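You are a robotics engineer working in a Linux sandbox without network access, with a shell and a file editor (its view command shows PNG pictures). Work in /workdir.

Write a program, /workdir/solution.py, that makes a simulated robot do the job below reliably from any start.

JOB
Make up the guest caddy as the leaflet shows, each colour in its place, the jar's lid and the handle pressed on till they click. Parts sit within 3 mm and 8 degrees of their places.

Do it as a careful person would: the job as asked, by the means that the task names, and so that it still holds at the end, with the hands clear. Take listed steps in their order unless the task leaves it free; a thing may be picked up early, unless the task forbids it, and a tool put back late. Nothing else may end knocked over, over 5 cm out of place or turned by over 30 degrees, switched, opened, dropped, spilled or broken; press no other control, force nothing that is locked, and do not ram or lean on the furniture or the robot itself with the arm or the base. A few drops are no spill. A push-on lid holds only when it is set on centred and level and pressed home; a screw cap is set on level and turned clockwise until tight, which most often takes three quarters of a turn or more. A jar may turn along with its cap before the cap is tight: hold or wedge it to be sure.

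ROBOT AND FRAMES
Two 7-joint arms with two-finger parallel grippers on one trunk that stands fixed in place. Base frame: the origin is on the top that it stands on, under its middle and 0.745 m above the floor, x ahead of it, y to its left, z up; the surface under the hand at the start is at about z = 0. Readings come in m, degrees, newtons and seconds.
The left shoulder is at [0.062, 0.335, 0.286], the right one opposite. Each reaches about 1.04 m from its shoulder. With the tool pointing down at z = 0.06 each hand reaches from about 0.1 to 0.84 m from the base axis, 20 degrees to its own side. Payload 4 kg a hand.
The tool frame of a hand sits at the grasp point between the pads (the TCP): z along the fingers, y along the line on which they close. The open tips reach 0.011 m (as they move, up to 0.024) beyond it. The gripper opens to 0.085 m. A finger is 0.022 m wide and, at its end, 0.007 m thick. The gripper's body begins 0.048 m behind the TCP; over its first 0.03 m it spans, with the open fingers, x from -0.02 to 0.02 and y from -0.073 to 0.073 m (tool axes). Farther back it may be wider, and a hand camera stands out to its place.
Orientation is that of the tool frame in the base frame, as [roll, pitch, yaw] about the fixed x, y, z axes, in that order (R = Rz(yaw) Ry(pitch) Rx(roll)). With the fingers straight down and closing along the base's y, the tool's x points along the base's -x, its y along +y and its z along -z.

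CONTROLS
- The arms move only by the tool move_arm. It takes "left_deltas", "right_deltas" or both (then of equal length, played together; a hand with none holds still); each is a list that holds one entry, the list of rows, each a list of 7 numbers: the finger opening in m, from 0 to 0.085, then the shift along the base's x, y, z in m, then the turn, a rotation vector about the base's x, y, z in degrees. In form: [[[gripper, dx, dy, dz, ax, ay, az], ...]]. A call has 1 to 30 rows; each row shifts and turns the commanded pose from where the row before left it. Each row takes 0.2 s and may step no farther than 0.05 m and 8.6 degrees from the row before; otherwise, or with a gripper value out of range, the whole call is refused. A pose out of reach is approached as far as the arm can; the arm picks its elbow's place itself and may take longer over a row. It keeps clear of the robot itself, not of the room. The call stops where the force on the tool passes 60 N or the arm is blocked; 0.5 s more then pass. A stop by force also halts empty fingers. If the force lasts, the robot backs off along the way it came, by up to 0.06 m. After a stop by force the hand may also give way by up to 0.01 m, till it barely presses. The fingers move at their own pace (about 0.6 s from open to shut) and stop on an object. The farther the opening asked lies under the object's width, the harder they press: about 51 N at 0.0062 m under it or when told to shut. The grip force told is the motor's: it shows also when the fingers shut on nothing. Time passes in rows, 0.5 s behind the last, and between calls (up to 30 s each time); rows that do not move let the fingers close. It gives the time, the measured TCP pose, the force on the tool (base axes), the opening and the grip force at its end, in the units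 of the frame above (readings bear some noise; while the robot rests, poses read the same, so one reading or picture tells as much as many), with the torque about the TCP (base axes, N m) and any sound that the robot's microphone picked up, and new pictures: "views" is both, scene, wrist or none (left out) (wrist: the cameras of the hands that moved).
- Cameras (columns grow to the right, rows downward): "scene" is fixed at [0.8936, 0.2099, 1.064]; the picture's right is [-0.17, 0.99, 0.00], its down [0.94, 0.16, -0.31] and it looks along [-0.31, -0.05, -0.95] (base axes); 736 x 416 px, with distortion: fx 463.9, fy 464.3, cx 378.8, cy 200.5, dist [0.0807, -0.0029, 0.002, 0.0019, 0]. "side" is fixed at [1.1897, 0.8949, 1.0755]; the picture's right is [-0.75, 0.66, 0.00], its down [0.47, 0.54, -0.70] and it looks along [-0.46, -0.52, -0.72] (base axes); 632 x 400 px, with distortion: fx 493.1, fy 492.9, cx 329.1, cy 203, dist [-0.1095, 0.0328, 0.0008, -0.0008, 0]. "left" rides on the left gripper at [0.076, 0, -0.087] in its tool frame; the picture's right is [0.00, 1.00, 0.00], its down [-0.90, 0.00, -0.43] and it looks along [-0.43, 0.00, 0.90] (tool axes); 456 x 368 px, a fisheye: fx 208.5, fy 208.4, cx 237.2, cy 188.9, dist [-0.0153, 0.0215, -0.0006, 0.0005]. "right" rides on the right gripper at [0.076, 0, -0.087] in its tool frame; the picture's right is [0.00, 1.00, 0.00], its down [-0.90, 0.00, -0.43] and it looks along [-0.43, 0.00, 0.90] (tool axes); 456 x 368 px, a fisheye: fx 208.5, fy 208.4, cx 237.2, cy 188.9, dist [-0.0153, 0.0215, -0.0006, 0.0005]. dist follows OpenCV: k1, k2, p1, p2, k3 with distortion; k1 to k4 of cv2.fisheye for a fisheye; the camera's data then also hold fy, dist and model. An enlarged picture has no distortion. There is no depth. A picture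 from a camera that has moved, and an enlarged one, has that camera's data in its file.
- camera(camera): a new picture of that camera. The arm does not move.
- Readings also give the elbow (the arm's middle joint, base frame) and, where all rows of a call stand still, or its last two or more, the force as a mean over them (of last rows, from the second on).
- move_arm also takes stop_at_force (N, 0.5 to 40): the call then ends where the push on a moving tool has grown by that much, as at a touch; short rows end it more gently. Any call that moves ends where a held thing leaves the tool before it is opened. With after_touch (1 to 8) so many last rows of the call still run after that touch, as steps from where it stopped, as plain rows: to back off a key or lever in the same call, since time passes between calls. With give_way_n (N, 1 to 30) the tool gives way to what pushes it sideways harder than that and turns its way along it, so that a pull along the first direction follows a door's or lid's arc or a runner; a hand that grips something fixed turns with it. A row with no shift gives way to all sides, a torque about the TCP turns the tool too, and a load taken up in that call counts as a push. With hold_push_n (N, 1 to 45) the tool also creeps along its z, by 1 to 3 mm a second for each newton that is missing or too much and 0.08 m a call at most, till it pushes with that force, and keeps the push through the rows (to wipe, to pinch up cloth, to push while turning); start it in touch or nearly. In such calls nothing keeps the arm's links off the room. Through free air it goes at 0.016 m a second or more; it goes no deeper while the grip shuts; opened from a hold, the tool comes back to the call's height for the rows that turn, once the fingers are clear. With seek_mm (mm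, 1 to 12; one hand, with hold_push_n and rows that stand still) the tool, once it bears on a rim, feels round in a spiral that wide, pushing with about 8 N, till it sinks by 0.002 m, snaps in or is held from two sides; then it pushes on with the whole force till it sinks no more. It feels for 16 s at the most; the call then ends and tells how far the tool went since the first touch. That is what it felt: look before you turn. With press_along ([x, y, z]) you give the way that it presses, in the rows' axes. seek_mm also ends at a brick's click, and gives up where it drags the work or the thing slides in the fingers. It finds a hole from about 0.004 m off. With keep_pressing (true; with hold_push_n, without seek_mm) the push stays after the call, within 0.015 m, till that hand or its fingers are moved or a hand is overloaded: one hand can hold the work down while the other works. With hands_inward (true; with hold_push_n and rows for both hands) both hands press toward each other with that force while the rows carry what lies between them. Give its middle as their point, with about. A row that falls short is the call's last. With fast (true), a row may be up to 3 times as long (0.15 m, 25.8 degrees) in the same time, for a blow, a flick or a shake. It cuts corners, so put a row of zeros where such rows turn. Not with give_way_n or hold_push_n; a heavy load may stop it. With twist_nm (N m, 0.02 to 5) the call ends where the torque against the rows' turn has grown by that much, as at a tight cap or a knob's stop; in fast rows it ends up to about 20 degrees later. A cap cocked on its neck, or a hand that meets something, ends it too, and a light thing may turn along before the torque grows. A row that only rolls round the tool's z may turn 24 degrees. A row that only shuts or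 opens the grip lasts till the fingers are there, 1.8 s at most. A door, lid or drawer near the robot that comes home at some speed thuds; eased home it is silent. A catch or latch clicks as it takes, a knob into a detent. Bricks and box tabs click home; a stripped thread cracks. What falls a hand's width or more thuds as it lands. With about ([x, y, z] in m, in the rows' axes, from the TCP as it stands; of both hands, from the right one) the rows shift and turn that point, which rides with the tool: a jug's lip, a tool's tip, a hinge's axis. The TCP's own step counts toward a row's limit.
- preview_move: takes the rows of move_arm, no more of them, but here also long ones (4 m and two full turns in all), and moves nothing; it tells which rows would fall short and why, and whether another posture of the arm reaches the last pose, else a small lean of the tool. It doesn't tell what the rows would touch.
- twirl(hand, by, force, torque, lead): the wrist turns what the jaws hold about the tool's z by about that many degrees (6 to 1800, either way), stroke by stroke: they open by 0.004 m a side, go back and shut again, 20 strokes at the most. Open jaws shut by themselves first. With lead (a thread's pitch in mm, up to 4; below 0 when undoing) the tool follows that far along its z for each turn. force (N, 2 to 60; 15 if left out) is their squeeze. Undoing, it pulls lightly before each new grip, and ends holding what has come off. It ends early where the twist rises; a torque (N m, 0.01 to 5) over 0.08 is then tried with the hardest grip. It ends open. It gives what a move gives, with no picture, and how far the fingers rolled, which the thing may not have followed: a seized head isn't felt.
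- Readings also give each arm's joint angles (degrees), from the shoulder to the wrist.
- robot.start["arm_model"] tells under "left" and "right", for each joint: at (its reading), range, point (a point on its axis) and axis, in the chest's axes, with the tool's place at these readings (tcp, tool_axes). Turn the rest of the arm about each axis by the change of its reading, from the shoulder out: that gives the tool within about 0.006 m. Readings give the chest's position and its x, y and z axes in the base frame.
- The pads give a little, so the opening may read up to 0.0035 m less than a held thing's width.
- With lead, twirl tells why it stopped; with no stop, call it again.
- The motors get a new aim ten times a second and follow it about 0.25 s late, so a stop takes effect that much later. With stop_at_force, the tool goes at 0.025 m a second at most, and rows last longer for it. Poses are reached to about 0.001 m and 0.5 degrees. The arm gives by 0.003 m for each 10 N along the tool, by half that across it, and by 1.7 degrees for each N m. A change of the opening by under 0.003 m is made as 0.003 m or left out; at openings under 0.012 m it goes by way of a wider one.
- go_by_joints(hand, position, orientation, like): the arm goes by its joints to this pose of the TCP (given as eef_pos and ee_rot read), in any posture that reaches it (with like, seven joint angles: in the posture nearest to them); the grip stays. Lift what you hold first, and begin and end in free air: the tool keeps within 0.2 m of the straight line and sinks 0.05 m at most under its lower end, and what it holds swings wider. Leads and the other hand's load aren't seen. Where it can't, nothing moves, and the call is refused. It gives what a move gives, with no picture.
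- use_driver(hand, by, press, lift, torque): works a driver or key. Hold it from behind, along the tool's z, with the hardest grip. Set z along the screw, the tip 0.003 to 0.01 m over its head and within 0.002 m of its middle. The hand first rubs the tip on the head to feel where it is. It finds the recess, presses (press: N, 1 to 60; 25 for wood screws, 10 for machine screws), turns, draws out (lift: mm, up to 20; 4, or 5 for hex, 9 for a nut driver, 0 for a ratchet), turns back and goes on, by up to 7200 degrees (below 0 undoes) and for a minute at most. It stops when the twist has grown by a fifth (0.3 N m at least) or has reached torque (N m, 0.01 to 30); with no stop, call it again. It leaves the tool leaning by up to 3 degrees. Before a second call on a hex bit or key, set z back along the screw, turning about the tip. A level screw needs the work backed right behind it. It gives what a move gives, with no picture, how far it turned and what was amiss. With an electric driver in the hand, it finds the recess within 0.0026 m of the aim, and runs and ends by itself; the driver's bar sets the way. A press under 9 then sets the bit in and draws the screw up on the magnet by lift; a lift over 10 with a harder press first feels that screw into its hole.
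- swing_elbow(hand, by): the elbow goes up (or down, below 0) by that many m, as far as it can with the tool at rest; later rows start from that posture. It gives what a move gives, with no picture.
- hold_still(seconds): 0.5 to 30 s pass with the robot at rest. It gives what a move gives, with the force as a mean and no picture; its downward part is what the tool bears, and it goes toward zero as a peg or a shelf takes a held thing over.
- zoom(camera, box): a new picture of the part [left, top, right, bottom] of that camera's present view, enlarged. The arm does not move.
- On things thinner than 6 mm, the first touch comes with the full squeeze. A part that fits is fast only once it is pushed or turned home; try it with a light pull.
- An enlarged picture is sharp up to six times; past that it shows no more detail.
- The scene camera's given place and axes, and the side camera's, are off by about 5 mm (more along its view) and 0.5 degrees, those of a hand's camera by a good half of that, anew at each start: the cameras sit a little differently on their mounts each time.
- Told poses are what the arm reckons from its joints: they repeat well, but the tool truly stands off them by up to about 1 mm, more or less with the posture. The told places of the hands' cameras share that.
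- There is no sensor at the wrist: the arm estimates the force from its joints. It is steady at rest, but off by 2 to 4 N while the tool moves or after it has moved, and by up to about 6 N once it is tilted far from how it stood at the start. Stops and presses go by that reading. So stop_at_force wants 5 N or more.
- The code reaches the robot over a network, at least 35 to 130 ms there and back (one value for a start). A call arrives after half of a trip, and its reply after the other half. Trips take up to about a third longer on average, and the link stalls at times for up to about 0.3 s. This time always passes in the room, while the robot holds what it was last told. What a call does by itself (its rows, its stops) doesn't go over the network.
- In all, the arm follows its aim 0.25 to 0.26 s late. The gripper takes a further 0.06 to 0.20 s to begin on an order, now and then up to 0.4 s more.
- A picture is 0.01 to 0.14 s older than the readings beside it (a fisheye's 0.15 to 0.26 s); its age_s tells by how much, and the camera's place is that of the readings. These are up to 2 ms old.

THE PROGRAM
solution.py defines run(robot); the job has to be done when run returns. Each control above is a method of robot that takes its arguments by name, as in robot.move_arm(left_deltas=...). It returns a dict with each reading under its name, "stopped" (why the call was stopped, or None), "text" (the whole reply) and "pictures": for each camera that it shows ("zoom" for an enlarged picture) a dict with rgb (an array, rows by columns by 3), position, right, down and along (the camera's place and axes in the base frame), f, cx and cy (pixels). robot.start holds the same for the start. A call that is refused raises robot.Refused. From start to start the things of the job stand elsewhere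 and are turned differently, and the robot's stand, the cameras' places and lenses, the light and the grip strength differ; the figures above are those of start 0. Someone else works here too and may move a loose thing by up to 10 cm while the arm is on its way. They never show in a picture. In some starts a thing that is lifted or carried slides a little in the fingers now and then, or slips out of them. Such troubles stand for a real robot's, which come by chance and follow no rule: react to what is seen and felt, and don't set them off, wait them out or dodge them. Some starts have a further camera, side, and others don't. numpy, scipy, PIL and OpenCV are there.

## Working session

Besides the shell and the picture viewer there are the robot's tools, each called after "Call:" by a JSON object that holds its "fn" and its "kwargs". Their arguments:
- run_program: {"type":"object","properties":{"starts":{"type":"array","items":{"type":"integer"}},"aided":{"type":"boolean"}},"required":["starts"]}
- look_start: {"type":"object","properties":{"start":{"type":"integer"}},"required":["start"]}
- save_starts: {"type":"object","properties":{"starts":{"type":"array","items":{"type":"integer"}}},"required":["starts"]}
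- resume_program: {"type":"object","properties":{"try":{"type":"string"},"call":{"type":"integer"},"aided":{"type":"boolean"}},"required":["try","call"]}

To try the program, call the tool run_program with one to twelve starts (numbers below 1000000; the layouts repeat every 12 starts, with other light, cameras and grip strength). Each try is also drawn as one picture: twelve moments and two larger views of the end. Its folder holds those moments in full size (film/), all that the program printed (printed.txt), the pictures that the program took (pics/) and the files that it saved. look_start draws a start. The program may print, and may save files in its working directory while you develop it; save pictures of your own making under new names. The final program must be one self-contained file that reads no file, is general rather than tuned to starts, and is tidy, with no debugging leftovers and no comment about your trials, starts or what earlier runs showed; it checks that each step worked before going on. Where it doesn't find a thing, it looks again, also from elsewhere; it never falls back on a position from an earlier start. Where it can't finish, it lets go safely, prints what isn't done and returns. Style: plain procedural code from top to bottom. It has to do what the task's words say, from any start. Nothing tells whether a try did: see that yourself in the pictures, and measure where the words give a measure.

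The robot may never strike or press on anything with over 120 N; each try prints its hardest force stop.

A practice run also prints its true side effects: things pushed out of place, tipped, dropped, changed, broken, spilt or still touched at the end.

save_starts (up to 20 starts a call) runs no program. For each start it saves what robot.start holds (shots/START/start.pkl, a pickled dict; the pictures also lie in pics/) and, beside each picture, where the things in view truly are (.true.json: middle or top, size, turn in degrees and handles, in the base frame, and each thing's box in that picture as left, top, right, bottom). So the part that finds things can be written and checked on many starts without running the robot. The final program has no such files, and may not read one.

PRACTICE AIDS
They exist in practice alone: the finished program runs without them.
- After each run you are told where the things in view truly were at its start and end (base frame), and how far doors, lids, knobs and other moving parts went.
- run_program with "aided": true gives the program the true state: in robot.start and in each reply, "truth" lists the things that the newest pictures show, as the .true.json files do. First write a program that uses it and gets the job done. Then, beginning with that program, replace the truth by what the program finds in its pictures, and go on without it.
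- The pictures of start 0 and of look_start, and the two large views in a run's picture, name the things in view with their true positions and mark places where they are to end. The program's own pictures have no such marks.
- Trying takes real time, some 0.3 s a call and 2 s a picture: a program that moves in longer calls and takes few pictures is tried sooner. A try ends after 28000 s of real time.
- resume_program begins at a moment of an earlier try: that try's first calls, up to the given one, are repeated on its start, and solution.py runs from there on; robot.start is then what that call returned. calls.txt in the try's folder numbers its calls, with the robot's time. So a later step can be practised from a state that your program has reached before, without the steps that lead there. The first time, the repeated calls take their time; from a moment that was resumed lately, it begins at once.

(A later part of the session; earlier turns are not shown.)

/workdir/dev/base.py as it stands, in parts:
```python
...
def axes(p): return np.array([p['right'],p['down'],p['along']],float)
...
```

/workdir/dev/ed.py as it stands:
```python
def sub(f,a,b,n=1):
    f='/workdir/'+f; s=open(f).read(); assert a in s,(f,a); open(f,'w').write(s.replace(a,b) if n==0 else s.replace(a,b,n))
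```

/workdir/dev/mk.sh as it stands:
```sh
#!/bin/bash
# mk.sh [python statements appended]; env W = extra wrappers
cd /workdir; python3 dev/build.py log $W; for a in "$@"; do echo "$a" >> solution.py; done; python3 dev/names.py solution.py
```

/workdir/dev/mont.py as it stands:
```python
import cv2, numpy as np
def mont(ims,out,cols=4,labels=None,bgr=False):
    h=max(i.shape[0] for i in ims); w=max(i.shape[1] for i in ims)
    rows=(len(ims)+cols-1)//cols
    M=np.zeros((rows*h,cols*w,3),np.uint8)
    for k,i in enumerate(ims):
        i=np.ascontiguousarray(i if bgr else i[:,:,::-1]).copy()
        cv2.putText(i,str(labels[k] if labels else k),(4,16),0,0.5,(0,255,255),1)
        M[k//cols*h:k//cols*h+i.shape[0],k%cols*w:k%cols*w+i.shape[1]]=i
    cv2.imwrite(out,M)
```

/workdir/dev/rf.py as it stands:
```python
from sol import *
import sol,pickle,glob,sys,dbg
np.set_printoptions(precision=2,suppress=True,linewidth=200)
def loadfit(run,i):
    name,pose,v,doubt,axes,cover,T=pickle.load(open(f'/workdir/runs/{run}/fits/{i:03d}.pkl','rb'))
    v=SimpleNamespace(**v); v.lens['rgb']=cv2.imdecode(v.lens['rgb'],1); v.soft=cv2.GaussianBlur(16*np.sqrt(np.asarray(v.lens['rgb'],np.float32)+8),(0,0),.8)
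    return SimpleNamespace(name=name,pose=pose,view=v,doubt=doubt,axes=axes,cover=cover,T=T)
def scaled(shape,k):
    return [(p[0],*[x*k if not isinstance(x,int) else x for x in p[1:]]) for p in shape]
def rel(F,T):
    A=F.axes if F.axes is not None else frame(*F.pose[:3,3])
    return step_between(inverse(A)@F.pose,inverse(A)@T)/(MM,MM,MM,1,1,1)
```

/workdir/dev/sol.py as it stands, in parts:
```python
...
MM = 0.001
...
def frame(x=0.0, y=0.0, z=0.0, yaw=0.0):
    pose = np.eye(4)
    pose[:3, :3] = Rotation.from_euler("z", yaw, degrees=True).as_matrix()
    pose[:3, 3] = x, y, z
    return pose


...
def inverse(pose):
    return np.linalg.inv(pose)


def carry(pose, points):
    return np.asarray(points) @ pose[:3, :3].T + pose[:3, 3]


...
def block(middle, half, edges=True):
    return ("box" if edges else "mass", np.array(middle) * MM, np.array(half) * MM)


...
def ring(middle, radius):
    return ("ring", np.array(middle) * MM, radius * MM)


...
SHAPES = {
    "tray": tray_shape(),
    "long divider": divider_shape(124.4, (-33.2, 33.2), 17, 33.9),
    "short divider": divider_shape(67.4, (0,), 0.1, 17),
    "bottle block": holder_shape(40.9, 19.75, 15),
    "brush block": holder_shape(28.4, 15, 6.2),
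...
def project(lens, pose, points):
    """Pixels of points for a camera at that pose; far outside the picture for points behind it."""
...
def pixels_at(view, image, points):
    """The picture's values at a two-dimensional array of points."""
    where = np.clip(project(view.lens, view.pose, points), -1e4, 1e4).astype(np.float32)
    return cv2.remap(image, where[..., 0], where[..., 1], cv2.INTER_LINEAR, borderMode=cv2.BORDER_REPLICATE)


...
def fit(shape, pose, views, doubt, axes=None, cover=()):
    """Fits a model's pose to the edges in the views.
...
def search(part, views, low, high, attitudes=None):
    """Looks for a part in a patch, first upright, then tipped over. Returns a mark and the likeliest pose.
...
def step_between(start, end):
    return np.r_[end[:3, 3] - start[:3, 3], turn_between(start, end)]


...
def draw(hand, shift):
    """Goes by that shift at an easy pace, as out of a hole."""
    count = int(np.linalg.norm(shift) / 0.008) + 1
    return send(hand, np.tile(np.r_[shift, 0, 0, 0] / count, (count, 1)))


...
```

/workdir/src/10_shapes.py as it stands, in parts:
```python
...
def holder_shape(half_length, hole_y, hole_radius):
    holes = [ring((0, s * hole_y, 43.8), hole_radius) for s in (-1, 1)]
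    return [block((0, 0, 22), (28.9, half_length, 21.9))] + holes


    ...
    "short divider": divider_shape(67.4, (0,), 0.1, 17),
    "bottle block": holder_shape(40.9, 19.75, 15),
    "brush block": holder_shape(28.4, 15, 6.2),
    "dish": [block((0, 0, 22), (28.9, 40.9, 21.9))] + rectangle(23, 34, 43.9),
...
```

View /workdir/dev/a.png

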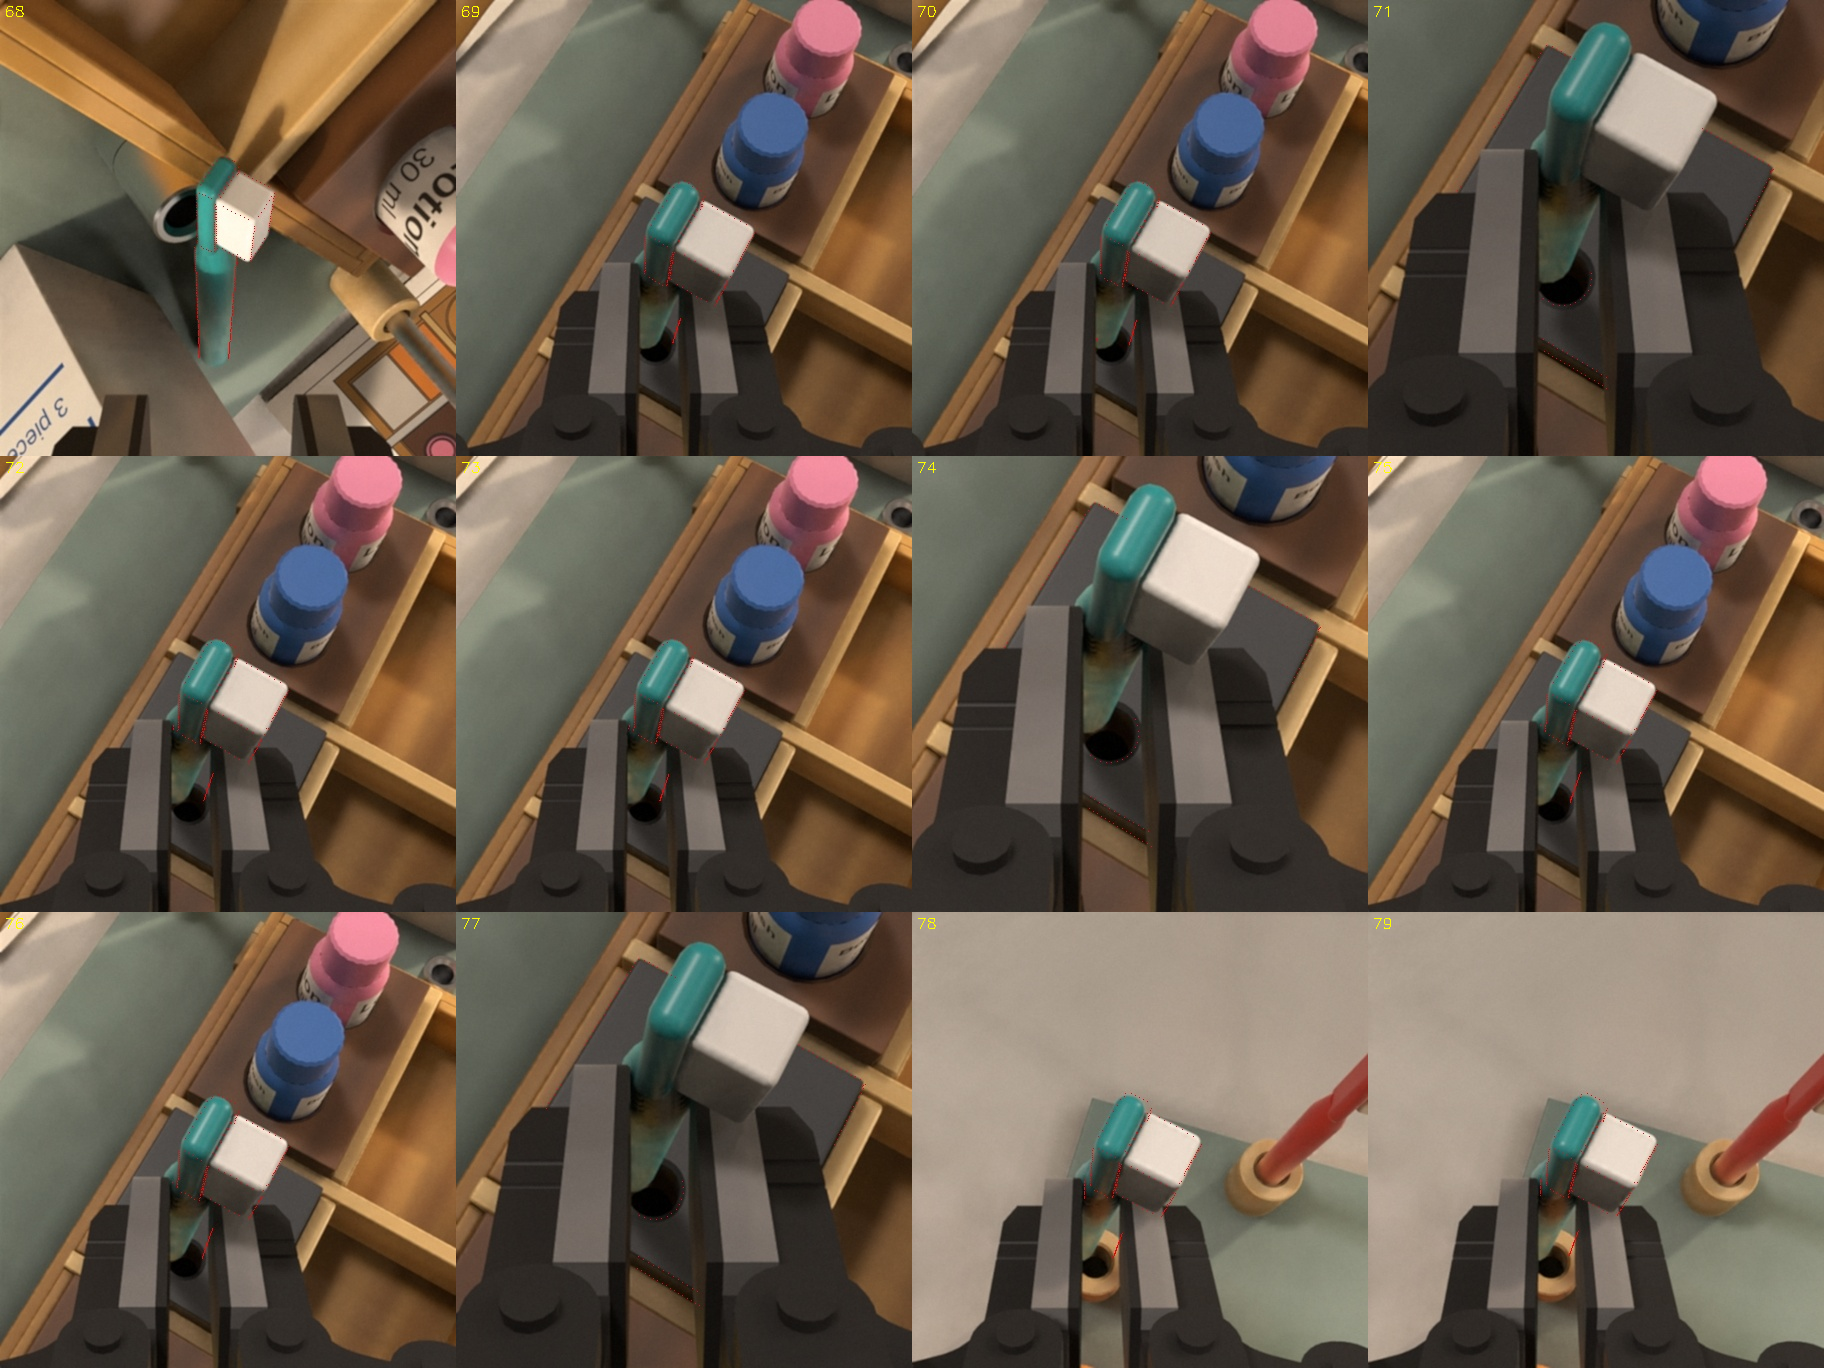

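```bash
cd /workdir/dev && cat > t2.py <<'E'
from rf import *
from mont import mont
F=loadfit('021_start12',69); v=F.view; ims=[]
print(F.axes[:3,3], step_between(np.eye(4),inverse(F.axes)@F.T)/(MM,MM,MM,1,1,1))
import copy
v2=copy.copy(v); v2.hands=[]
ims.append(dbg.draw(sol,v2,[(SHAPES['brush'],F.T)],3)[450:1200,350:1000])
T,s=fit(SHAPES['brush'],F.pose,[v],(3,3,3,8,3,8),F.axes,F.cover); print(s,rel(F,T))
ims.append(dbg.draw(sol,v2,[(SHAPES['brush'],T)],3)[450:1200,350:1000])
G=loadfit('021_start12',68); ims.append(dbg.draw(sol,G.view,[(SHAPES['brush'],G.T)],3)[400:1150,350:1000])
cv2.imwrite('a.png',np.hstack(ims)[:,:,::-1])
E
python3 t2.py
```

```text
[0.52 0.19 0.17] [-56.29   0.23  71.58  69.05 120.07  29.2 ]
0.8646616541353384 [-0.23  0.   -0.54  0.65 -0.34  0.25]
```

View /workdir/dev/a.png

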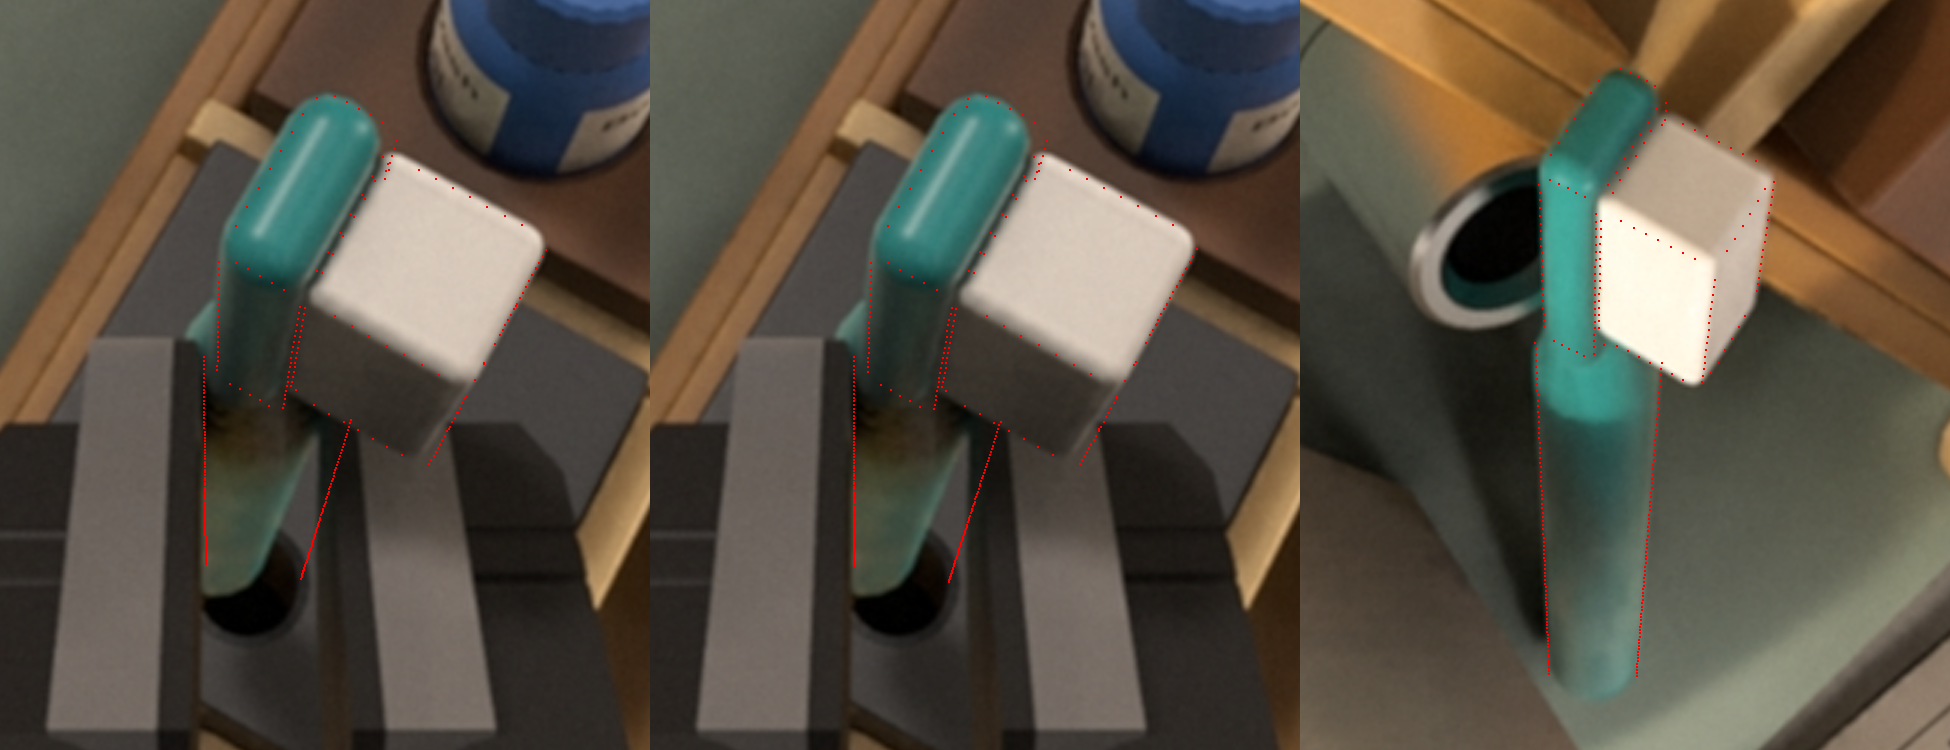

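```bash
cd /workdir && grep "PLACE\|block" runs/021_start12/log.txt | cut -c1-150 | head -48
```

```text
[110] PLACE long divider True [-0.76  0.25 -0.61] in tray [-0.77  0.25  4.89]
[136] PLACE left short divider True [ 0.11  0.22 -0.1 ] in tray [  0.11 -32.98   5.4 ]
[166] PLACE right short divider True [1.   0.23 0.6 ] in tray [ 1.   33.43  6.1 ]
[166] STEP left bottle block t 291.1 real 254
[166] plan left bottle block place left 0.058 0.071 15.7489
[174]    fit 13 grip bottle block 0.83 [ 0.55  0.58 -0.88 -0.26 -0.04  0.03]
[181]    fit 14 measure_in_hand bottle block 0.75 [-0.4   0.1   0.25  0.17 -0.11  0.01]
[181]    fit 15 measure_in_hand bottle block 0.76 [-0.4   0.1   0.25  0.16 -0.12  0.01]
[188] put left bottle block short -0.7596 off [ 0.25 -0.01 -0.76  0.08  0.27 -0.03] [-0.1, -1.5, 3.7]
[192]    fit 17 let_go bottle block 0.78 [-0.2  -0.12  0.1   0.05 -0.03  0.01]
[192]    fit 18 let_go bottle block 0.77 [-0.22 -0.13  0.14  0.05 -0.01  0.03]
[192] PLACE left bottle block True [-0.21 -0.04 -0.66] in tray [-33.96 -79.04   4.84]
[192] STEP right bottle block t 330.8 real 308
[192] plan right bottle block place left 0.058 0.071 15.7029
[200]    fit 19 grip bottle block 0.83 [ 0.13 -1.45 -1.12 -0.13 -0.22  0.23]
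[211]    fit 20 measure_in_hand bottle block 0.77 [ 0.04 -0.67  0.09  0.1  -0.27  0.05]
[211]    fit 21 measure_in_hand bottle block 0.78 [ 0.04 -0.66  0.09  0.09 -0.27  0.04]
[218] put right bottle block short -0.4519 off [ 0.73  0.25 -0.45  0.01  0.14 -0.21] [-1.9, -1.0, 3.2]
[222]    fit 23 let_go bottle block 0.76 [ 0.08  0.18 -0.35 -0.05 -0.01 -0.04]
[222]    fit 24 let_go bottle block 0.77 [ 0.13  0.15 -0.49 -0.04 -0.08 -0.05]
[222] PLACE right bottle block True [ 0.67  0.44 -0.8 ] in tray [-33.08  79.44   4.7 ]
[222] STEP toothbrush block t 378.6 real 363
[222] plan toothbrush block place left 0.058 0.071 15.7557
[231]    fit 25 grip brush block 0.89 [ 0.53  0.82 -0.23 -0.26 -0.11 -0.08]
[242]    fit 26 measure_in_hand brush block 0.81 [-0.57  0.19  0.03  0.07 -0.3  -0.04]
[242]    fit 27 measure_in_hand brush block 0.8 [-0.55  0.19  0.01  0.09 -0.32 -0.04]
[249] put toothbrush block short -0.4715 off [ 0.67 -0.01 -0.47  0.2   0.28  0.03] [-1.8, -1.7, 6.2]
[253]    fit 29 let_go brush block 0.85 [ 0.08 -0.08 -0.25  0.41 -0.03  0.09]
[253] PLACE toothbrush block True [ 0.48  0.1  -0.72] in tray [-33.27   0.1    4.78]
[320] PLACE soap dish True [ 0.87 -0.47 -0.81] in tray [ 34.62 -79.47   4.69]
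[338]    fit 42 measure_host bottle block 0.86 [ 1.26 -0.15 -0.32 -0.01 -0.03 -0.17]
[345] PLACE green bottle True [ 0.38  0.06 -0.75] in tray [-30.99 -98.12   4.24]
[371]    fit 48 measure_host bottle block 0.87 [-1.09  0.96 -0.26 -0.02 -0.02  0.31]
[381] PLACE yellow bottle True [ 1.53 -0.12  0.45] in tray [-30.93 -57.85   5.18]
[430]    fit 56 measure_host bottle block 0.86 [ 0.35  0.35  0.02  0.01 -0.    0.32]
[440] PLACE blue bottle True [-0.22  0.11 -0.87] in tray [-32.14  58.98   4.65]
[462]    fit 61 measure_host bottle block 0.78 [ 0.47 -1.63  1.17  0.    0.02 -0.03]
[469] PLACE pink bottle True [-0.43 -0.27 -1.52] in tray [-31.97  96.47   5.19]
[552]    fit 71 measure_host brush block 0.89 [-0.35 -0.03 -0.21 -0.   -0.   -0.15]
[562]    fit 74 measure_host brush block 0.7 [ 0.18  0.07  0.18 -0.03 -0.   -0.1 ]
[572]    fit 77 measure_host brush block 0.82 [-0.05 -0.12  0.24 -0.03  0.    0.07]
```

```bash
cd /workdir && sed -n '/STEP green/,/STEP teal/p' runs/021_start12/log.txt | grep -v "touch\|search" | cut -c1-130; cat runs/021_start12/printed.txt; ls runs/021_start12; grep -h "PLACE.*bottle T" runs/019_start{13,14,21,22,23}/log.txt | cut -c1-90 | head -8
```

```text
[320] STEP green bottle t 541.7 real 541
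[320] plan green bottle place right 0.027 0.04 14.8057
[330]    fit 40 grip bottle 0.93 [ 0.91  1.17 -0.45 -0.12 -0.32  0.  ]
[333] grip 26.4 17.6
[337]    fit 41 measure_in_hand bottle 0.9 [-0.86  0.52  0.18  0.88  0.11 -0.  ]
[338]    fit 42 measure_host bottle block 0.86 [ 1.26 -0.15 -0.32 -0.01 -0.03 -0.17]
[341] put green bottle short -0.5732 off [ 0.13 -0.12 -0.57 -0.02 -0.1  -0.04] [-1.7, 0.0, 1.8]
[345]    fit 43 let_go bottle 0.8 [ 0.13  0.21 -0.17 -0.07  0.11  0.  ]
[345]    fit 44 let_go bottle 0.6 [ 1.22  1.73  2.6   0.73 -0.51 -0.  ]
[345] PLACE green bottle True [ 0.38  0.06 -0.75] in tray [-30.99 -98.12   4.24]
[345] STEP yellow bottle t 586.9 real 595
[345] plan yellow bottle place left 0.027 0.04 14.2738
[357]    fit 45 grip bottle 0.91 [-1.95 -1.91 -0.03 -0.45 -0.52  0.  ]
[365] grip 26.7 17.7
[370]    fit 46 measure_in_hand bottle 0.77 [ 1.07 -0.6   2.18 -0.3   0.1   0.  ]
[370]    fit 47 measure_in_hand bottle 0.91 [-0.23 -0.56  4.6  -0.32  0.63  0.  ]
[371]    fit 48 measure_host bottle block 0.87 [-1.09  0.96 -0.26 -0.02 -0.02  0.31]
[377] put yellow bottle short -0.5338 off [ 0.59 -0.52 -0.53  0.24 -0.33  0.05] [-1.7, -0.6, 5.9]
[381]    fit 49 let_go bottle 0.74 [ 0.33  0.09 -0.02 -0.05  0.19  0.  ]
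[381]    fit 50 let_go bottle 0.86 [ 0.52  0.09  0.99 -0.38  0.28  0.  ]
[381] PLACE yellow bottle True [ 1.53 -0.12  0.45] in tray [-30.93 -57.85   5.18]
[381] STEP blue bottle t 651.4 real 670
[381] plan blue bottle rest right 0.027 0.04 15.146
[391]    fit 51 grip bottle 0.93 [ 0.56  0.92  0.   -0.15 -0.28  0.  ]
[399] grip 27.3 17.9
[403]    fit 52 measure_in_hand bottle 0.92 [-0.4   0.58  0.06  0.91  0.23 -0.  ]
[405] put blue bottle short -1.3182 off [ 0.32 -0.15 -1.32  0.08 -0.11  0.11] [-0.9, 1.6, 3.4]
[409]    fit 53 let_go bottle 0.96 [ 0.07  0.33 -0.11 -0.11  0.1   0.  ]
[409] plan blue bottle place left 0.027 0.04 15.3205
[419]    fit 54 grip bottle 0.94 [-1.08  0.65 -0.19  0.14 -0.02 -0.  ]
[425] grip 26.7 17.4
[429]    fit 55 measure_in_hand bottle 0.92 [-0.71  0.19  0.47  0.79  0.24 -0.  ]
[430]    fit 56 measure_host bottle block 0.86 [ 0.35  0.35  0.02  0.01 -0.    0.32]
[436] put blue bottle short -0.7953 off [-0.25 -0.18 -0.8   0.05  0.11 -0.12] [-1.2, 0.1, 3.8]
[440]    fit 57 let_go bottle 0.91 [ 0.17  0.23 -0.07  0.22 -0.06 -0.  ]
[440] PLACE blue bottle True [-0.22  0.11 -0.87] in tray [-32.14  58.98   4.65]
[440] STEP pink bottle t 756.4 real 787
[440] plan pink bottle place left 0.027 0.04 14.6393
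[448]    fit 58 grip bottle 0.87 [ 0.51  1.21  0.59  0.07 -0.49 -0.  ]
[456] grip 26.7 17.2
[461]    fit 59 measure_in_hand bottle 0.86 [-0.34  0.39  0.89  0.38  0.37  0.  ]
[461]    fit 60 measure_in_hand bottle 0.86 [-0.63  0.4   1.31  0.41  0.54 -0.  ]
[462]    fit 61 measure_host bottle block 0.78 [ 0.47 -1.63  1.17  0.    0.02 -0.03]
[465] put pink bottle short -1.4895 off [-0.35 -0.3  -1.49  0.07  0.05  0.01] [0.1, -2.0, 5.5]
[469]    fit 62 let_go bottle 0.85 [-0.01 -0.06 -0.03  0.05 -0.08 -0.  ]
[469] PLACE pink bottle True [-0.43 -0.27 -1.52] in tray [-31.97  96.47   5.19]
[469] STEP teal toothbrush t 804.0 real 851
Stopped: there is no way to take the teal toothbrush
Not done: teal toothbrush, red toothbrush, jar, soap, jar's lid, orange carton, white carton, handle
calls.txt
film
film.png
first.pkl
fits
log.txt
pics
printed.txt
round_1.pkl
round_2.pkl
solution.py
state_00_call80.pkl
state_01_call110.pkl
state_02_call136.pkl
state_03_call166.pkl
state_04_call192.pkl
state_05_call222.pkl
state_06_call253.pkl
state_07_call320.pkl
state_08_call345.pkl
state_09_call381.pkl
state_10_call440.pkl
state_11_call469.pkl
[317] PLACE green bottle True [ 0.79  0.56 -0.57  0.04  0.06  0.43]
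[348] PLACE yellow bottle True [ 0.19  0.43  0.45  0.16 -0.24 15.3 ]
[373] PLACE blue bottle True [ 0.05 -0.81 -0.93 -0.15 -0.21  0.06]
[397] PLACE pink bottle True [ 0.84  0.43 -1.18  0.24 -0.15 -0.16]
[298] PLACE green bottle True [ 1.24 -0.17 -1.27  0.14 -0.14 -0.01]
[339] PLACE yellow bottle True [ 0.54  0.88  0.02 -0.18 -0.2  -0.06]
[363] PLACE blue bottle True [-0.35 -0.73 -0.57 -0.04 -0.03  0.18]
[388] PLACE pink bottle True [ 1.19  0.23 -0.52 -0.09 -0.29  0.12]
```

```bash
cd /workdir/dev && cat > t2.py <<'E'
from rf import *
from mont import mont
ims=[]
for i in (42,48,56,61):
    F=loadfit('021_start12',i); v=F.view
    for d in (F.doubt,(3.5,3.5,.3,.3,.3,1.5),(2,2,.3,.1,.1,1)):
        T,s=fit(SHAPES[F.name],F.pose,[v],d,F.axes,F.cover); print(i,round(s,2),rel(F,T))
    if i in (42,61): ims.append(dbg.draw(sol,v,[(SHAPES[F.name],F.T)],2,F.cover))
cv2.imwrite('a.png',np.hstack(ims)[:,:,::-1])
E
python3 t2.py
```

```text
42 0.86 [ 1.26 -0.15 -0.32 -0.01 -0.03 -0.17]
42 0.83 [ 1.3  -0.13 -0.02 -0.   -0.03 -0.15]
42 0.78 [ 1.23 -0.12 -0.02 -0.   -0.   -0.09]
48 0.87 [-1.09  0.96 -0.26 -0.02 -0.02  0.31]
48 0.87 [-1.04  1.04 -0.02 -0.01 -0.02  0.28]
48 0.87 [-1.03  1.05 -0.02 -0.   -0.    0.23]
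56 0.86 [ 0.35  0.35  0.02  0.01 -0.    0.32]
56 0.85 [ 0.34  0.36  0.    0.01 -0.    0.32]
56 0.85 [ 0.33  0.36  0.    0.   -0.    0.27]
61 0.78 [ 0.46 -1.63  1.17  0.    0.02 -0.03]
61 0.58 [ 0.21 -1.65  0.04 -0.01  0.02 -0.2 ]
61 0.67 [ 0.09 -0.36  0.01 -0.01  0.   -0.15]
```

View /workdir/dev/a.png

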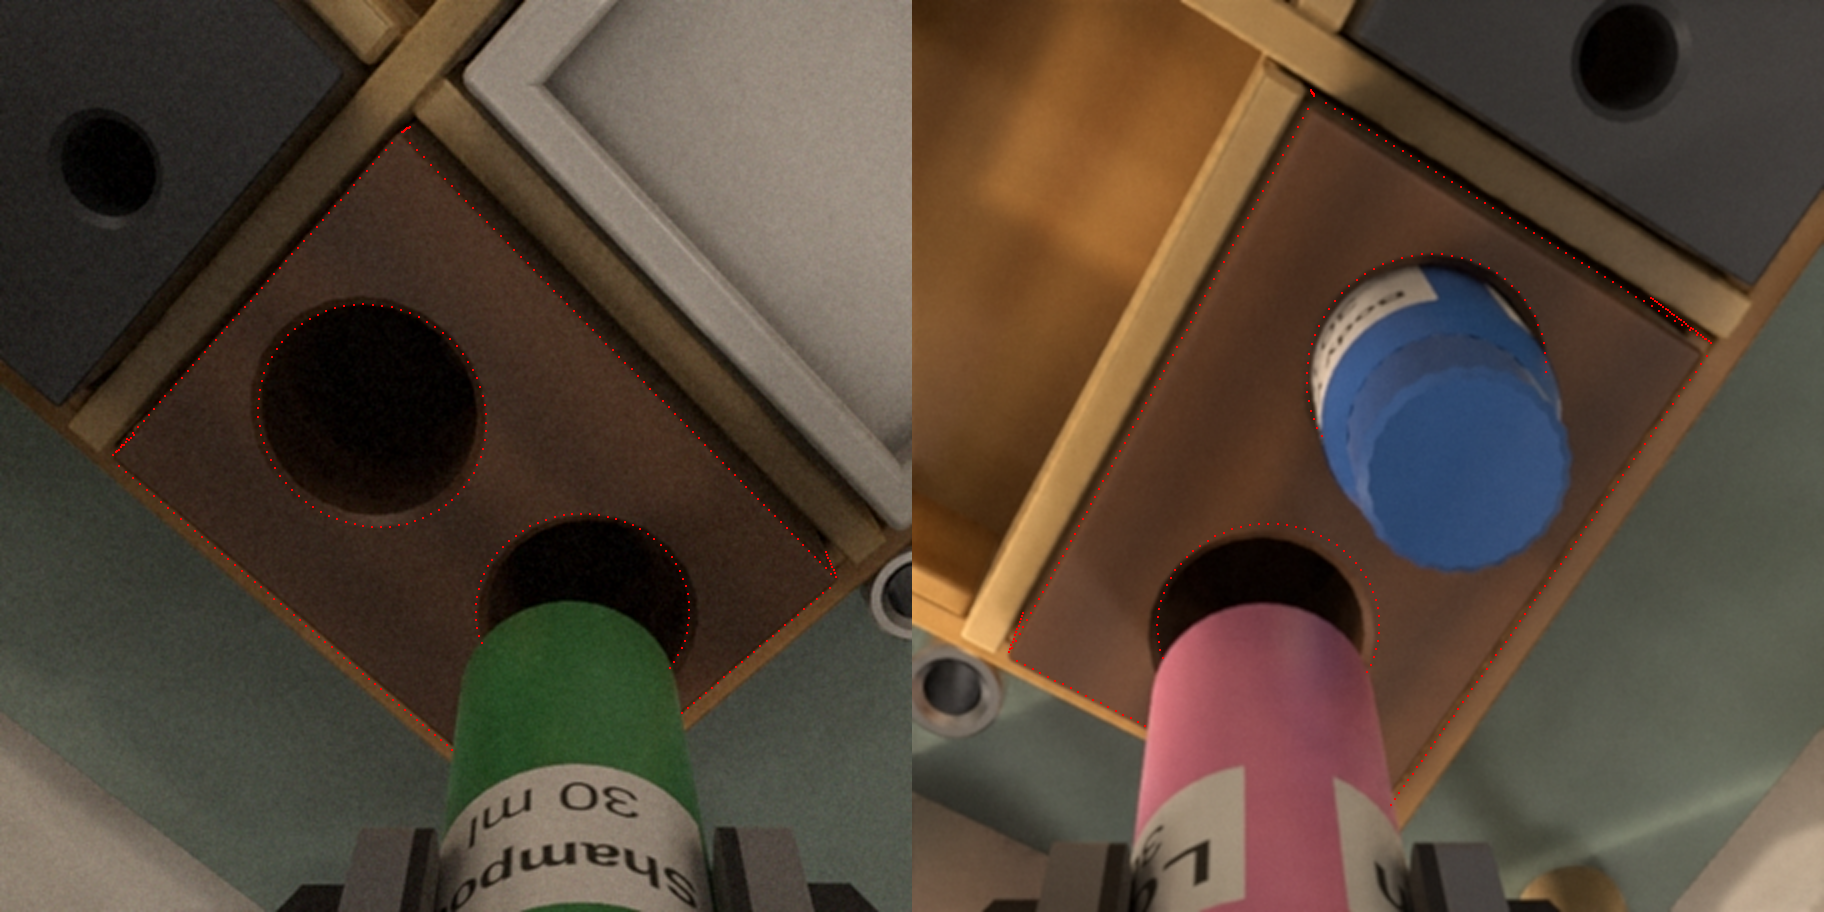

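```bash
cd /workdir/dev && cat > t2.py <<'E'
from rf import *
import re
cv2.setNumThreads(1)
def fits(kind,who):
    out=[]
    for d in sorted(glob.glob('../runs/019_start*'))+['../runs/021_start12']:
        for l in open(d+'/log.txt'):
            m=re.search(r'fit (\d+) (\w+) ([a-z ]+) ([\d.]+) \[',l)
            if m and m[3]==kind and m[2] in who: out.append((d.split('/')[-1],int(m[1])))
    return out
if __name__=='__main__':
  for kind,hy,r0 in (('bottle block',19.75,14.7),('brush block',15,5.8)):
    L=fits(kind,('take','grip'))[:14]; R=np.arange(r0-1.2,r0+2.6,.1); prof={z:0 for z in (44,43,42.5)}
    for run,i in L:
        F=loadfit(run,i); v=F.view
        sh=[ring((0,s*hy,z),r) for s in (-1,1) for z,r in ((44,r0+1.3),(42.7,r0))]+[block((0,0,20),(28,40,20),False)]
        T,s=fit(sh,F.T,[v],(1,1,.3,.1,.1,.3)); print(round(s,2),step_between(F.T,T)[:3]*1e3,end='; ')
        a=np.linspace(0,2*np.pi,90)
        for z in prof:
            for sgn in (-1,1):
                P=np.stack([R[:,None]*np.cos(a),R[:,None]*np.sin(a)+sgn*hy,z+0*R[:,None]*a],-1)*MM
                im=pixels_at(v,v.soft,carry(T,P)); g=np.linalg.norm(np.gradient(im,axis=0),axis=2); prof[z]=prof[z]+(g/(g+1)).mean(1)/2/len(L)
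    print()
    print(R.round(1))
    for z in prof: print(z,(prof[z]*100).astype(int))
E
python3 t2.py
```

```text
0.45 [-0.5   0.05  0.02]; 0.48 [ 0.21 -0.61  0.02]; 0.4 [0.45 0.18 0.01]; 0.4 [0.46 0.2  0.02]; 0.39 [0.43 0.24 0.01]; 0.39 [0.42 0.23 0.01]; 0.48 [0.21 0.55 0.02]; 0.44 [-0.25 -0.56  0.02]; 0.46 [0.49 0.22 0.01]; 0.47 [0.5  0.24 0.01]; 0.45 [-0.43 -0.33  0.01]; 0.47 [0.27 0.51 0.01]; 0.14 [ 0.01  0.02 -0.  ]; 0.09 [ 0.08  0.   -0.  ]; 
[13.5 13.6 13.7 13.8 13.9 14.  14.1 14.2 14.3 14.4 14.5 14.6 14.7 14.8 14.9 15.  15.1 15.2 15.3 15.4 15.5 15.6 15.7 15.8 15.9 16.  16.1 16.2 16.3 16.4 16.5 16.6 16.7 16.8 16.9 17.  17.1 17.2 17.3]
44 [58 59 61 63 64 65 65 65 65 64 63 62 60 59 58 57 56 56 55 54 53 51 50 47 46 44 41 39 37 35 33 31 29 28 26 25 23 22 22]
43 [58 58 59 60 60 61 63 64 65 66 67 68 68 67 66 64 62 59 55 52 49 46 44 43 41 40 40 39 38 37 36 35 33 31 29 27 26 25 24]
42.5 [58 58 59 59 59 59 60 61 62 64 65 65 66 65 65 64 63 61 59 57 54 51 48 44 42 40 38 37 36 35 34 33 31 30 29 28 27 26 26]
0.94 [-0.01 -0.01 -0.01]; 0.83 [-0.16  0.15  0.01]; 0.73 [-0.05  0.2  -0.  ]; 0.84 [-0.09  0.04 -0.  ]; 0.84 [-0.16  0.02  0.  ]; 0.84 [-0.12 -0.02 -0.  ]; 0.95 [ 0.12  0.11 -0.  ]; 0.89 [-0.05 -0.05 -0.  ]; 0.88 [-0.07 -0.04 -0.01]; 0.87 [-0.22 -0.03  0.  ]; 0.9 [-0.11  0.09 -0.  ]; 0.89 [-0.13  0.11 -0.  ]; 0.91 [0.03 0.12 0.  ]; 0.85 [-0.12  0.03 -0.01]; 
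[4.6 4.7 4.8 4.9 5.  5.1 5.2 5.3 5.4 5.5 5.6 5.7 5.8 5.9 6.  6.1 6.2 6.3 6.4 6.5 6.6 6.7 6.8 6.9 7.  7.1 7.2 7.3 7.4 7.5 7.6 7.7 7.8 7.9 8.  8.1 8.2 8.3 8.4]
44 [58 60 63 65 67 68 70 71 71 72 72 71 69 65 62 59 58 58 61 66 71 75 77 78 78 76 72 65 55 42 31 24 21 20 20 20 20 20 21]
43 [49 49 51 54 59 66 74 81 87 90 91 91 90 88 83 76 66 56 51 51 54 58 62 63 64 63 60 56 51 46 41 37 33 29 27 25 24 22 22]
42.5 [50 50 52 55 60 66 73 81 86 89 91 91 91 89 86 82 75 66 60 56 53 52 52 52 52 51 50 48 46 45 43 41 38 35 32 30 28 26 26]
```

```bash
cd /workdir/dev && cat > t3.py <<'E'
from t2 import *
L=fits('bottle block',('take','grip'))[:12:2]+fits('bottle block',('take','grip'))[15:24:2]; FF=[loadfit(*a) for a in L]
for hy in (19.75,20):
  for ri,ro,zi in ((14.2,15.4,42.8),(14.2,15.0,43.2),(14.0,15.2,42.8),(14.4,15.2,43.2),(14.5,15.5,43),(14.0,14.8,43.2)):
    sh=[ring((0,s*hy,z),r) for s in (-1,1) for z,r in ((44,ro),(zi,ri))]+[block((0,0,20),(28,40,20),False)]
    o=[fit(sh,F.T,[F.view],(1,1,.6,.1,.1,.3)) for F in FF]
    print(hy,ri,ro,zi,np.mean([s for T,s in o]).round(2),np.mean([np.abs(step_between(F.T,T)[:3]*1e3) for F,(T,s) in zip(FF,o)],0))
E
python3 t3.py
```

```text
19.75 14.2 15.4 42.8 0.61 [0.24 0.67 0.2 ]
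19.75 14.2 15.0 43.2 0.47 [0.17 0.19 0.02]
19.75 14.0 15.2 42.8 0.52 [0.2  0.43 0.18]
19.75 14.4 15.2 43.2 0.48 [0.15 0.3  0.14]
19.75 14.5 15.5 43 0.55 [0.21 0.41 0.13]
19.75 14.0 14.8 43.2 0.51 [0.17 0.23 0.02]
20 14.2 15.4 42.8 0.6 [0.17 0.43 0.18]
20 14.2 15.0 43.2 0.55 [0.12 0.08 0.11]
20 14.0 15.2 42.8 0.59 [0.13 0.26 0.22]
20 14.4 15.2 43.2 0.53 [0.16 0.19 0.09]
20 14.5 15.5 43 0.56 [0.19 0.39 0.07]
20 14.0 14.8 43.2 0.53 [0.17 0.07 0.11]
```

```bash
cd /workdir/dev && cat > t3.py <<'E'
from t2 import *
L=fits('bottle block',('take','grip'))[:12:2]+fits('bottle block',('take','grip'))[15:24:2]; FF=[loadfit(*a) for a in L]
for ri,ro,zi in ((14.2,15.4,42.8),(14.2,15.0,43.2),(14.0,15.2,42.8),(14.4,15.6,42.8),(14.5,15.5,43),(14.1,15.5,42.6),(13.9,15.4,42.6)):
    sh=[ring((0,0,z),r) for z,r in ((44,ro),(zi,ri))]+[block((0,0,20),(14,14,20),False)]
    o=[[fit(sh,F.T@frame(0,s*.02),[F.view],(1.5,1.5,.1,.1,.1,0)) for s in (-1,1)] for F in FF]
    print(ri,ro,zi,np.mean([[a[1],b[1]] for a,b in o]).round(2),np.array([np.linalg.norm((a[0]-b[0])[:3,3])*500 for a,b in o]))
ims=[]
for F in FF[:9:3]:
    u=project(F.view.lens,F.view.pose,carry(F.T,[(0,0,.044)]))[0].astype(int)
    ims.append(cv2.resize((np.asarray(F.view.lens['rgb'])[u[1]-120:u[1]+120,u[0]-120:u[0]+120]/255.)**.5*255,(600,600),interpolation=cv2.INTER_CUBIC).clip(0,255))
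cv2.imwrite('a.png',np.hstack(ims)[:,:,::-1])
E
python3 t3.py
```

```text
14.2 15.4 42.8 0.89 [20.61 20.59 20.64 20.68 20.61 20.69 20.65 20.63 20.64 20.62]
14.2 15.0 43.2 0.73 [20.53 20.51 20.62 20.46 20.48 20.61 20.46 20.45 20.45 20.46]
14.0 15.2 42.8 0.84 [20.67 20.59 20.66 20.6  20.6  20.69 20.56 20.57 20.58 20.58]
14.4 15.6 42.8 0.88 [20.58 20.54 20.57 20.65 20.53 20.64 20.61 20.58 20.61 20.56]
14.5 15.5 43 0.81 [20.61 20.57 20.63 20.66 20.6  20.69 20.62 20.6  20.62 20.6 ]
14.1 15.5 42.6 0.89 [20.63 20.61 20.64 20.7  20.63 20.7  20.66 20.64 20.66 20.63]
13.9 15.4 42.6 0.88 [20.62 20.61 20.66 20.7  20.63 20.71 20.66 20.64 20.67 20.65][ WARN:0@4.906] global loadsave.cpp:1063 imwrite_ Unsupported depth image for selected encoder is fallbacked to CV_8U.
```

View /workdir/dev/a.png

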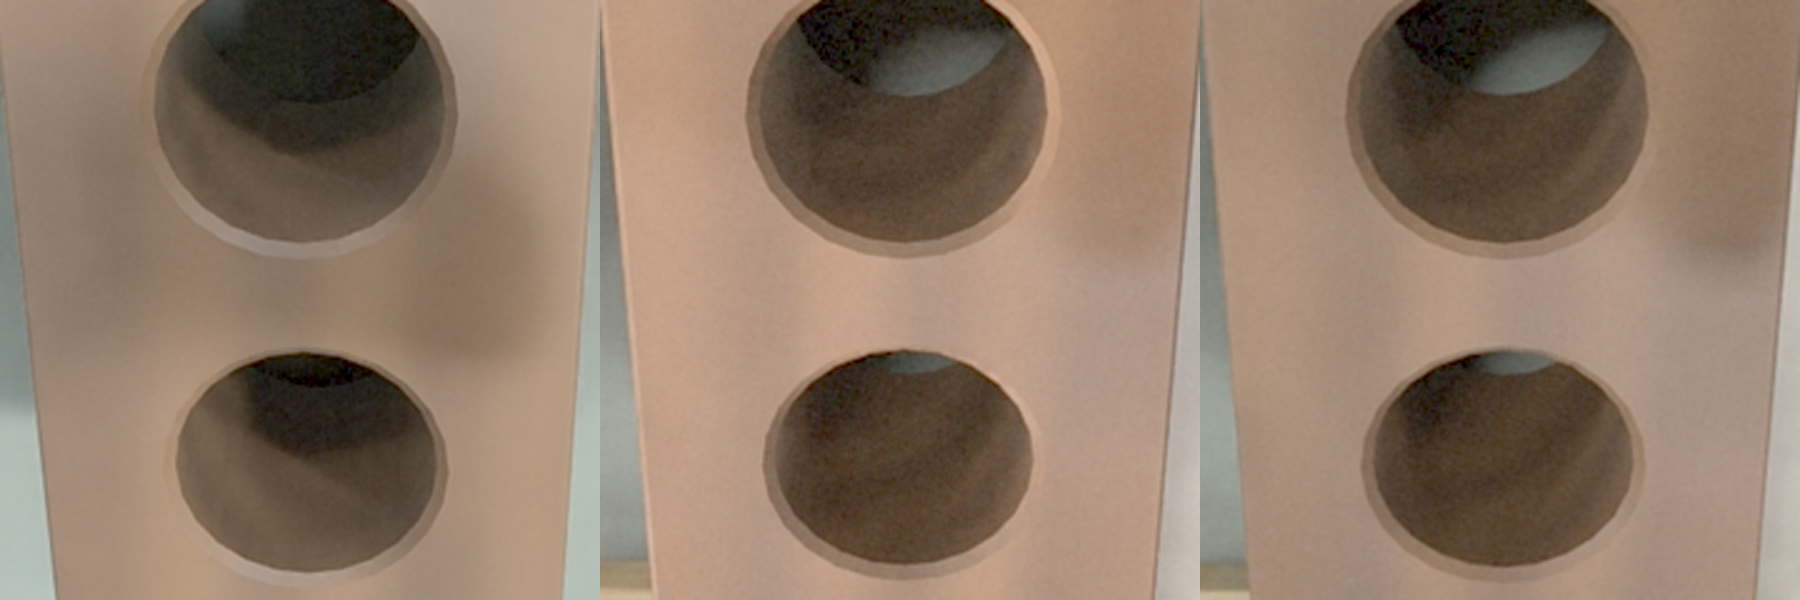

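```bash
cd /workdir/dev && cat > e1.py <<'E'
from ed import sub
sub('src/10_shapes.py','''    holes = [ring((0, s * hole_y, 43.8), hole_radius) for s in (-1, 1)]
''','''    holes = [ring((0, s * hole_y, 44 - depth), hole_radius + 1.2 - depth) for s in (-1, 1) for depth in (0, 1.2)]
''')
sub('src/10_shapes.py','holder_shape(40.9, 19.75, 15)','holder_shape(40.9, 20.5, 14.15)')
sub('src/10_shapes.py','holder_shape(28.4, 15, 6.2)','holder_shape(28.4, 15, 5.7)')
sub('src/50_job.py','19.75','20.5',0)
E
python3 e1.py; ./mk.sh; cat > t3.py <<'E'
from t2 import *
FF=[loadfit(*a) for a in fits('brush block',('take','grip'))[:10]]
sh=[ring((0,0,z),r) for z,r in ((44,6.9),(42.8,5.7))]+[block((0,0,20),(14,14,20),False)]
o=[[fit(sh,F.T@frame(0,s*.015),[F.view],(1.5,1.5,.1,.1,.1,0)) for s in (-1,1)] for F in FF]
print(np.mean([[a[1],b[1]] for a,b in o]).round(2),np.array([np.linalg.norm((a[0]-b[0])[:3,3])*500 for a,b in o]))
for kind in ('bottle block','brush block'):
    S=SHAPES[kind]; H=[('mass',*S[0][1:])]+S[1:]; out=[]
    for a in fits(kind,('measure_host',))[:32]:
        F=loadfit(*a); T1,s1=fit(S,F.pose,[F.view],F.doubt,F.axes,F.cover); T2,s2=fit(H,T1,[F.view],(2,2,.5,.1,.1,1),F.axes,F.cover)
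        out.append(np.r_[s1,s2,np.linalg.norm(rel(F,F.T)[:2]),np.linalg.norm(rel(F,T1)[:2]),np.linalg.norm(rel(F,T2)[:2]),np.linalg.norm((T1-T2)[:2,3])*1e3,rel(F,T1)[2]])
    out=np.array(out); print(kind,len(out),'s_full s_holes d_old d_full d_holes full-holes z\n',out.mean(0),out.max(0),out.min(0))
E
python3 t3.py
```

```text
0.87 [15.11 15.11 15.06 15.09 15.11 15.12 15.1  15.13 15.14 15.07]
bottle block 32 s_full s_holes d_old d_full d_holes full-holes z
 [ 0.87  0.8   1.18  1.15  1.22  0.25 -0.24] [0.98 1.   3.45 3.48 3.88 1.25 0.68] [ 0.32  0.18  0.13  0.16  0.08  0.02 -1.34]
brush block 13 s_full s_holes d_old d_full d_holes full-holes z
 [0.9  0.77 0.81 0.7  0.88 0.35 0.09] [0.97 1.   1.54 1.35 1.46 1.45 0.51] [ 0.85  0.    0.13  0.18  0.4   0.04 -0.25]
```

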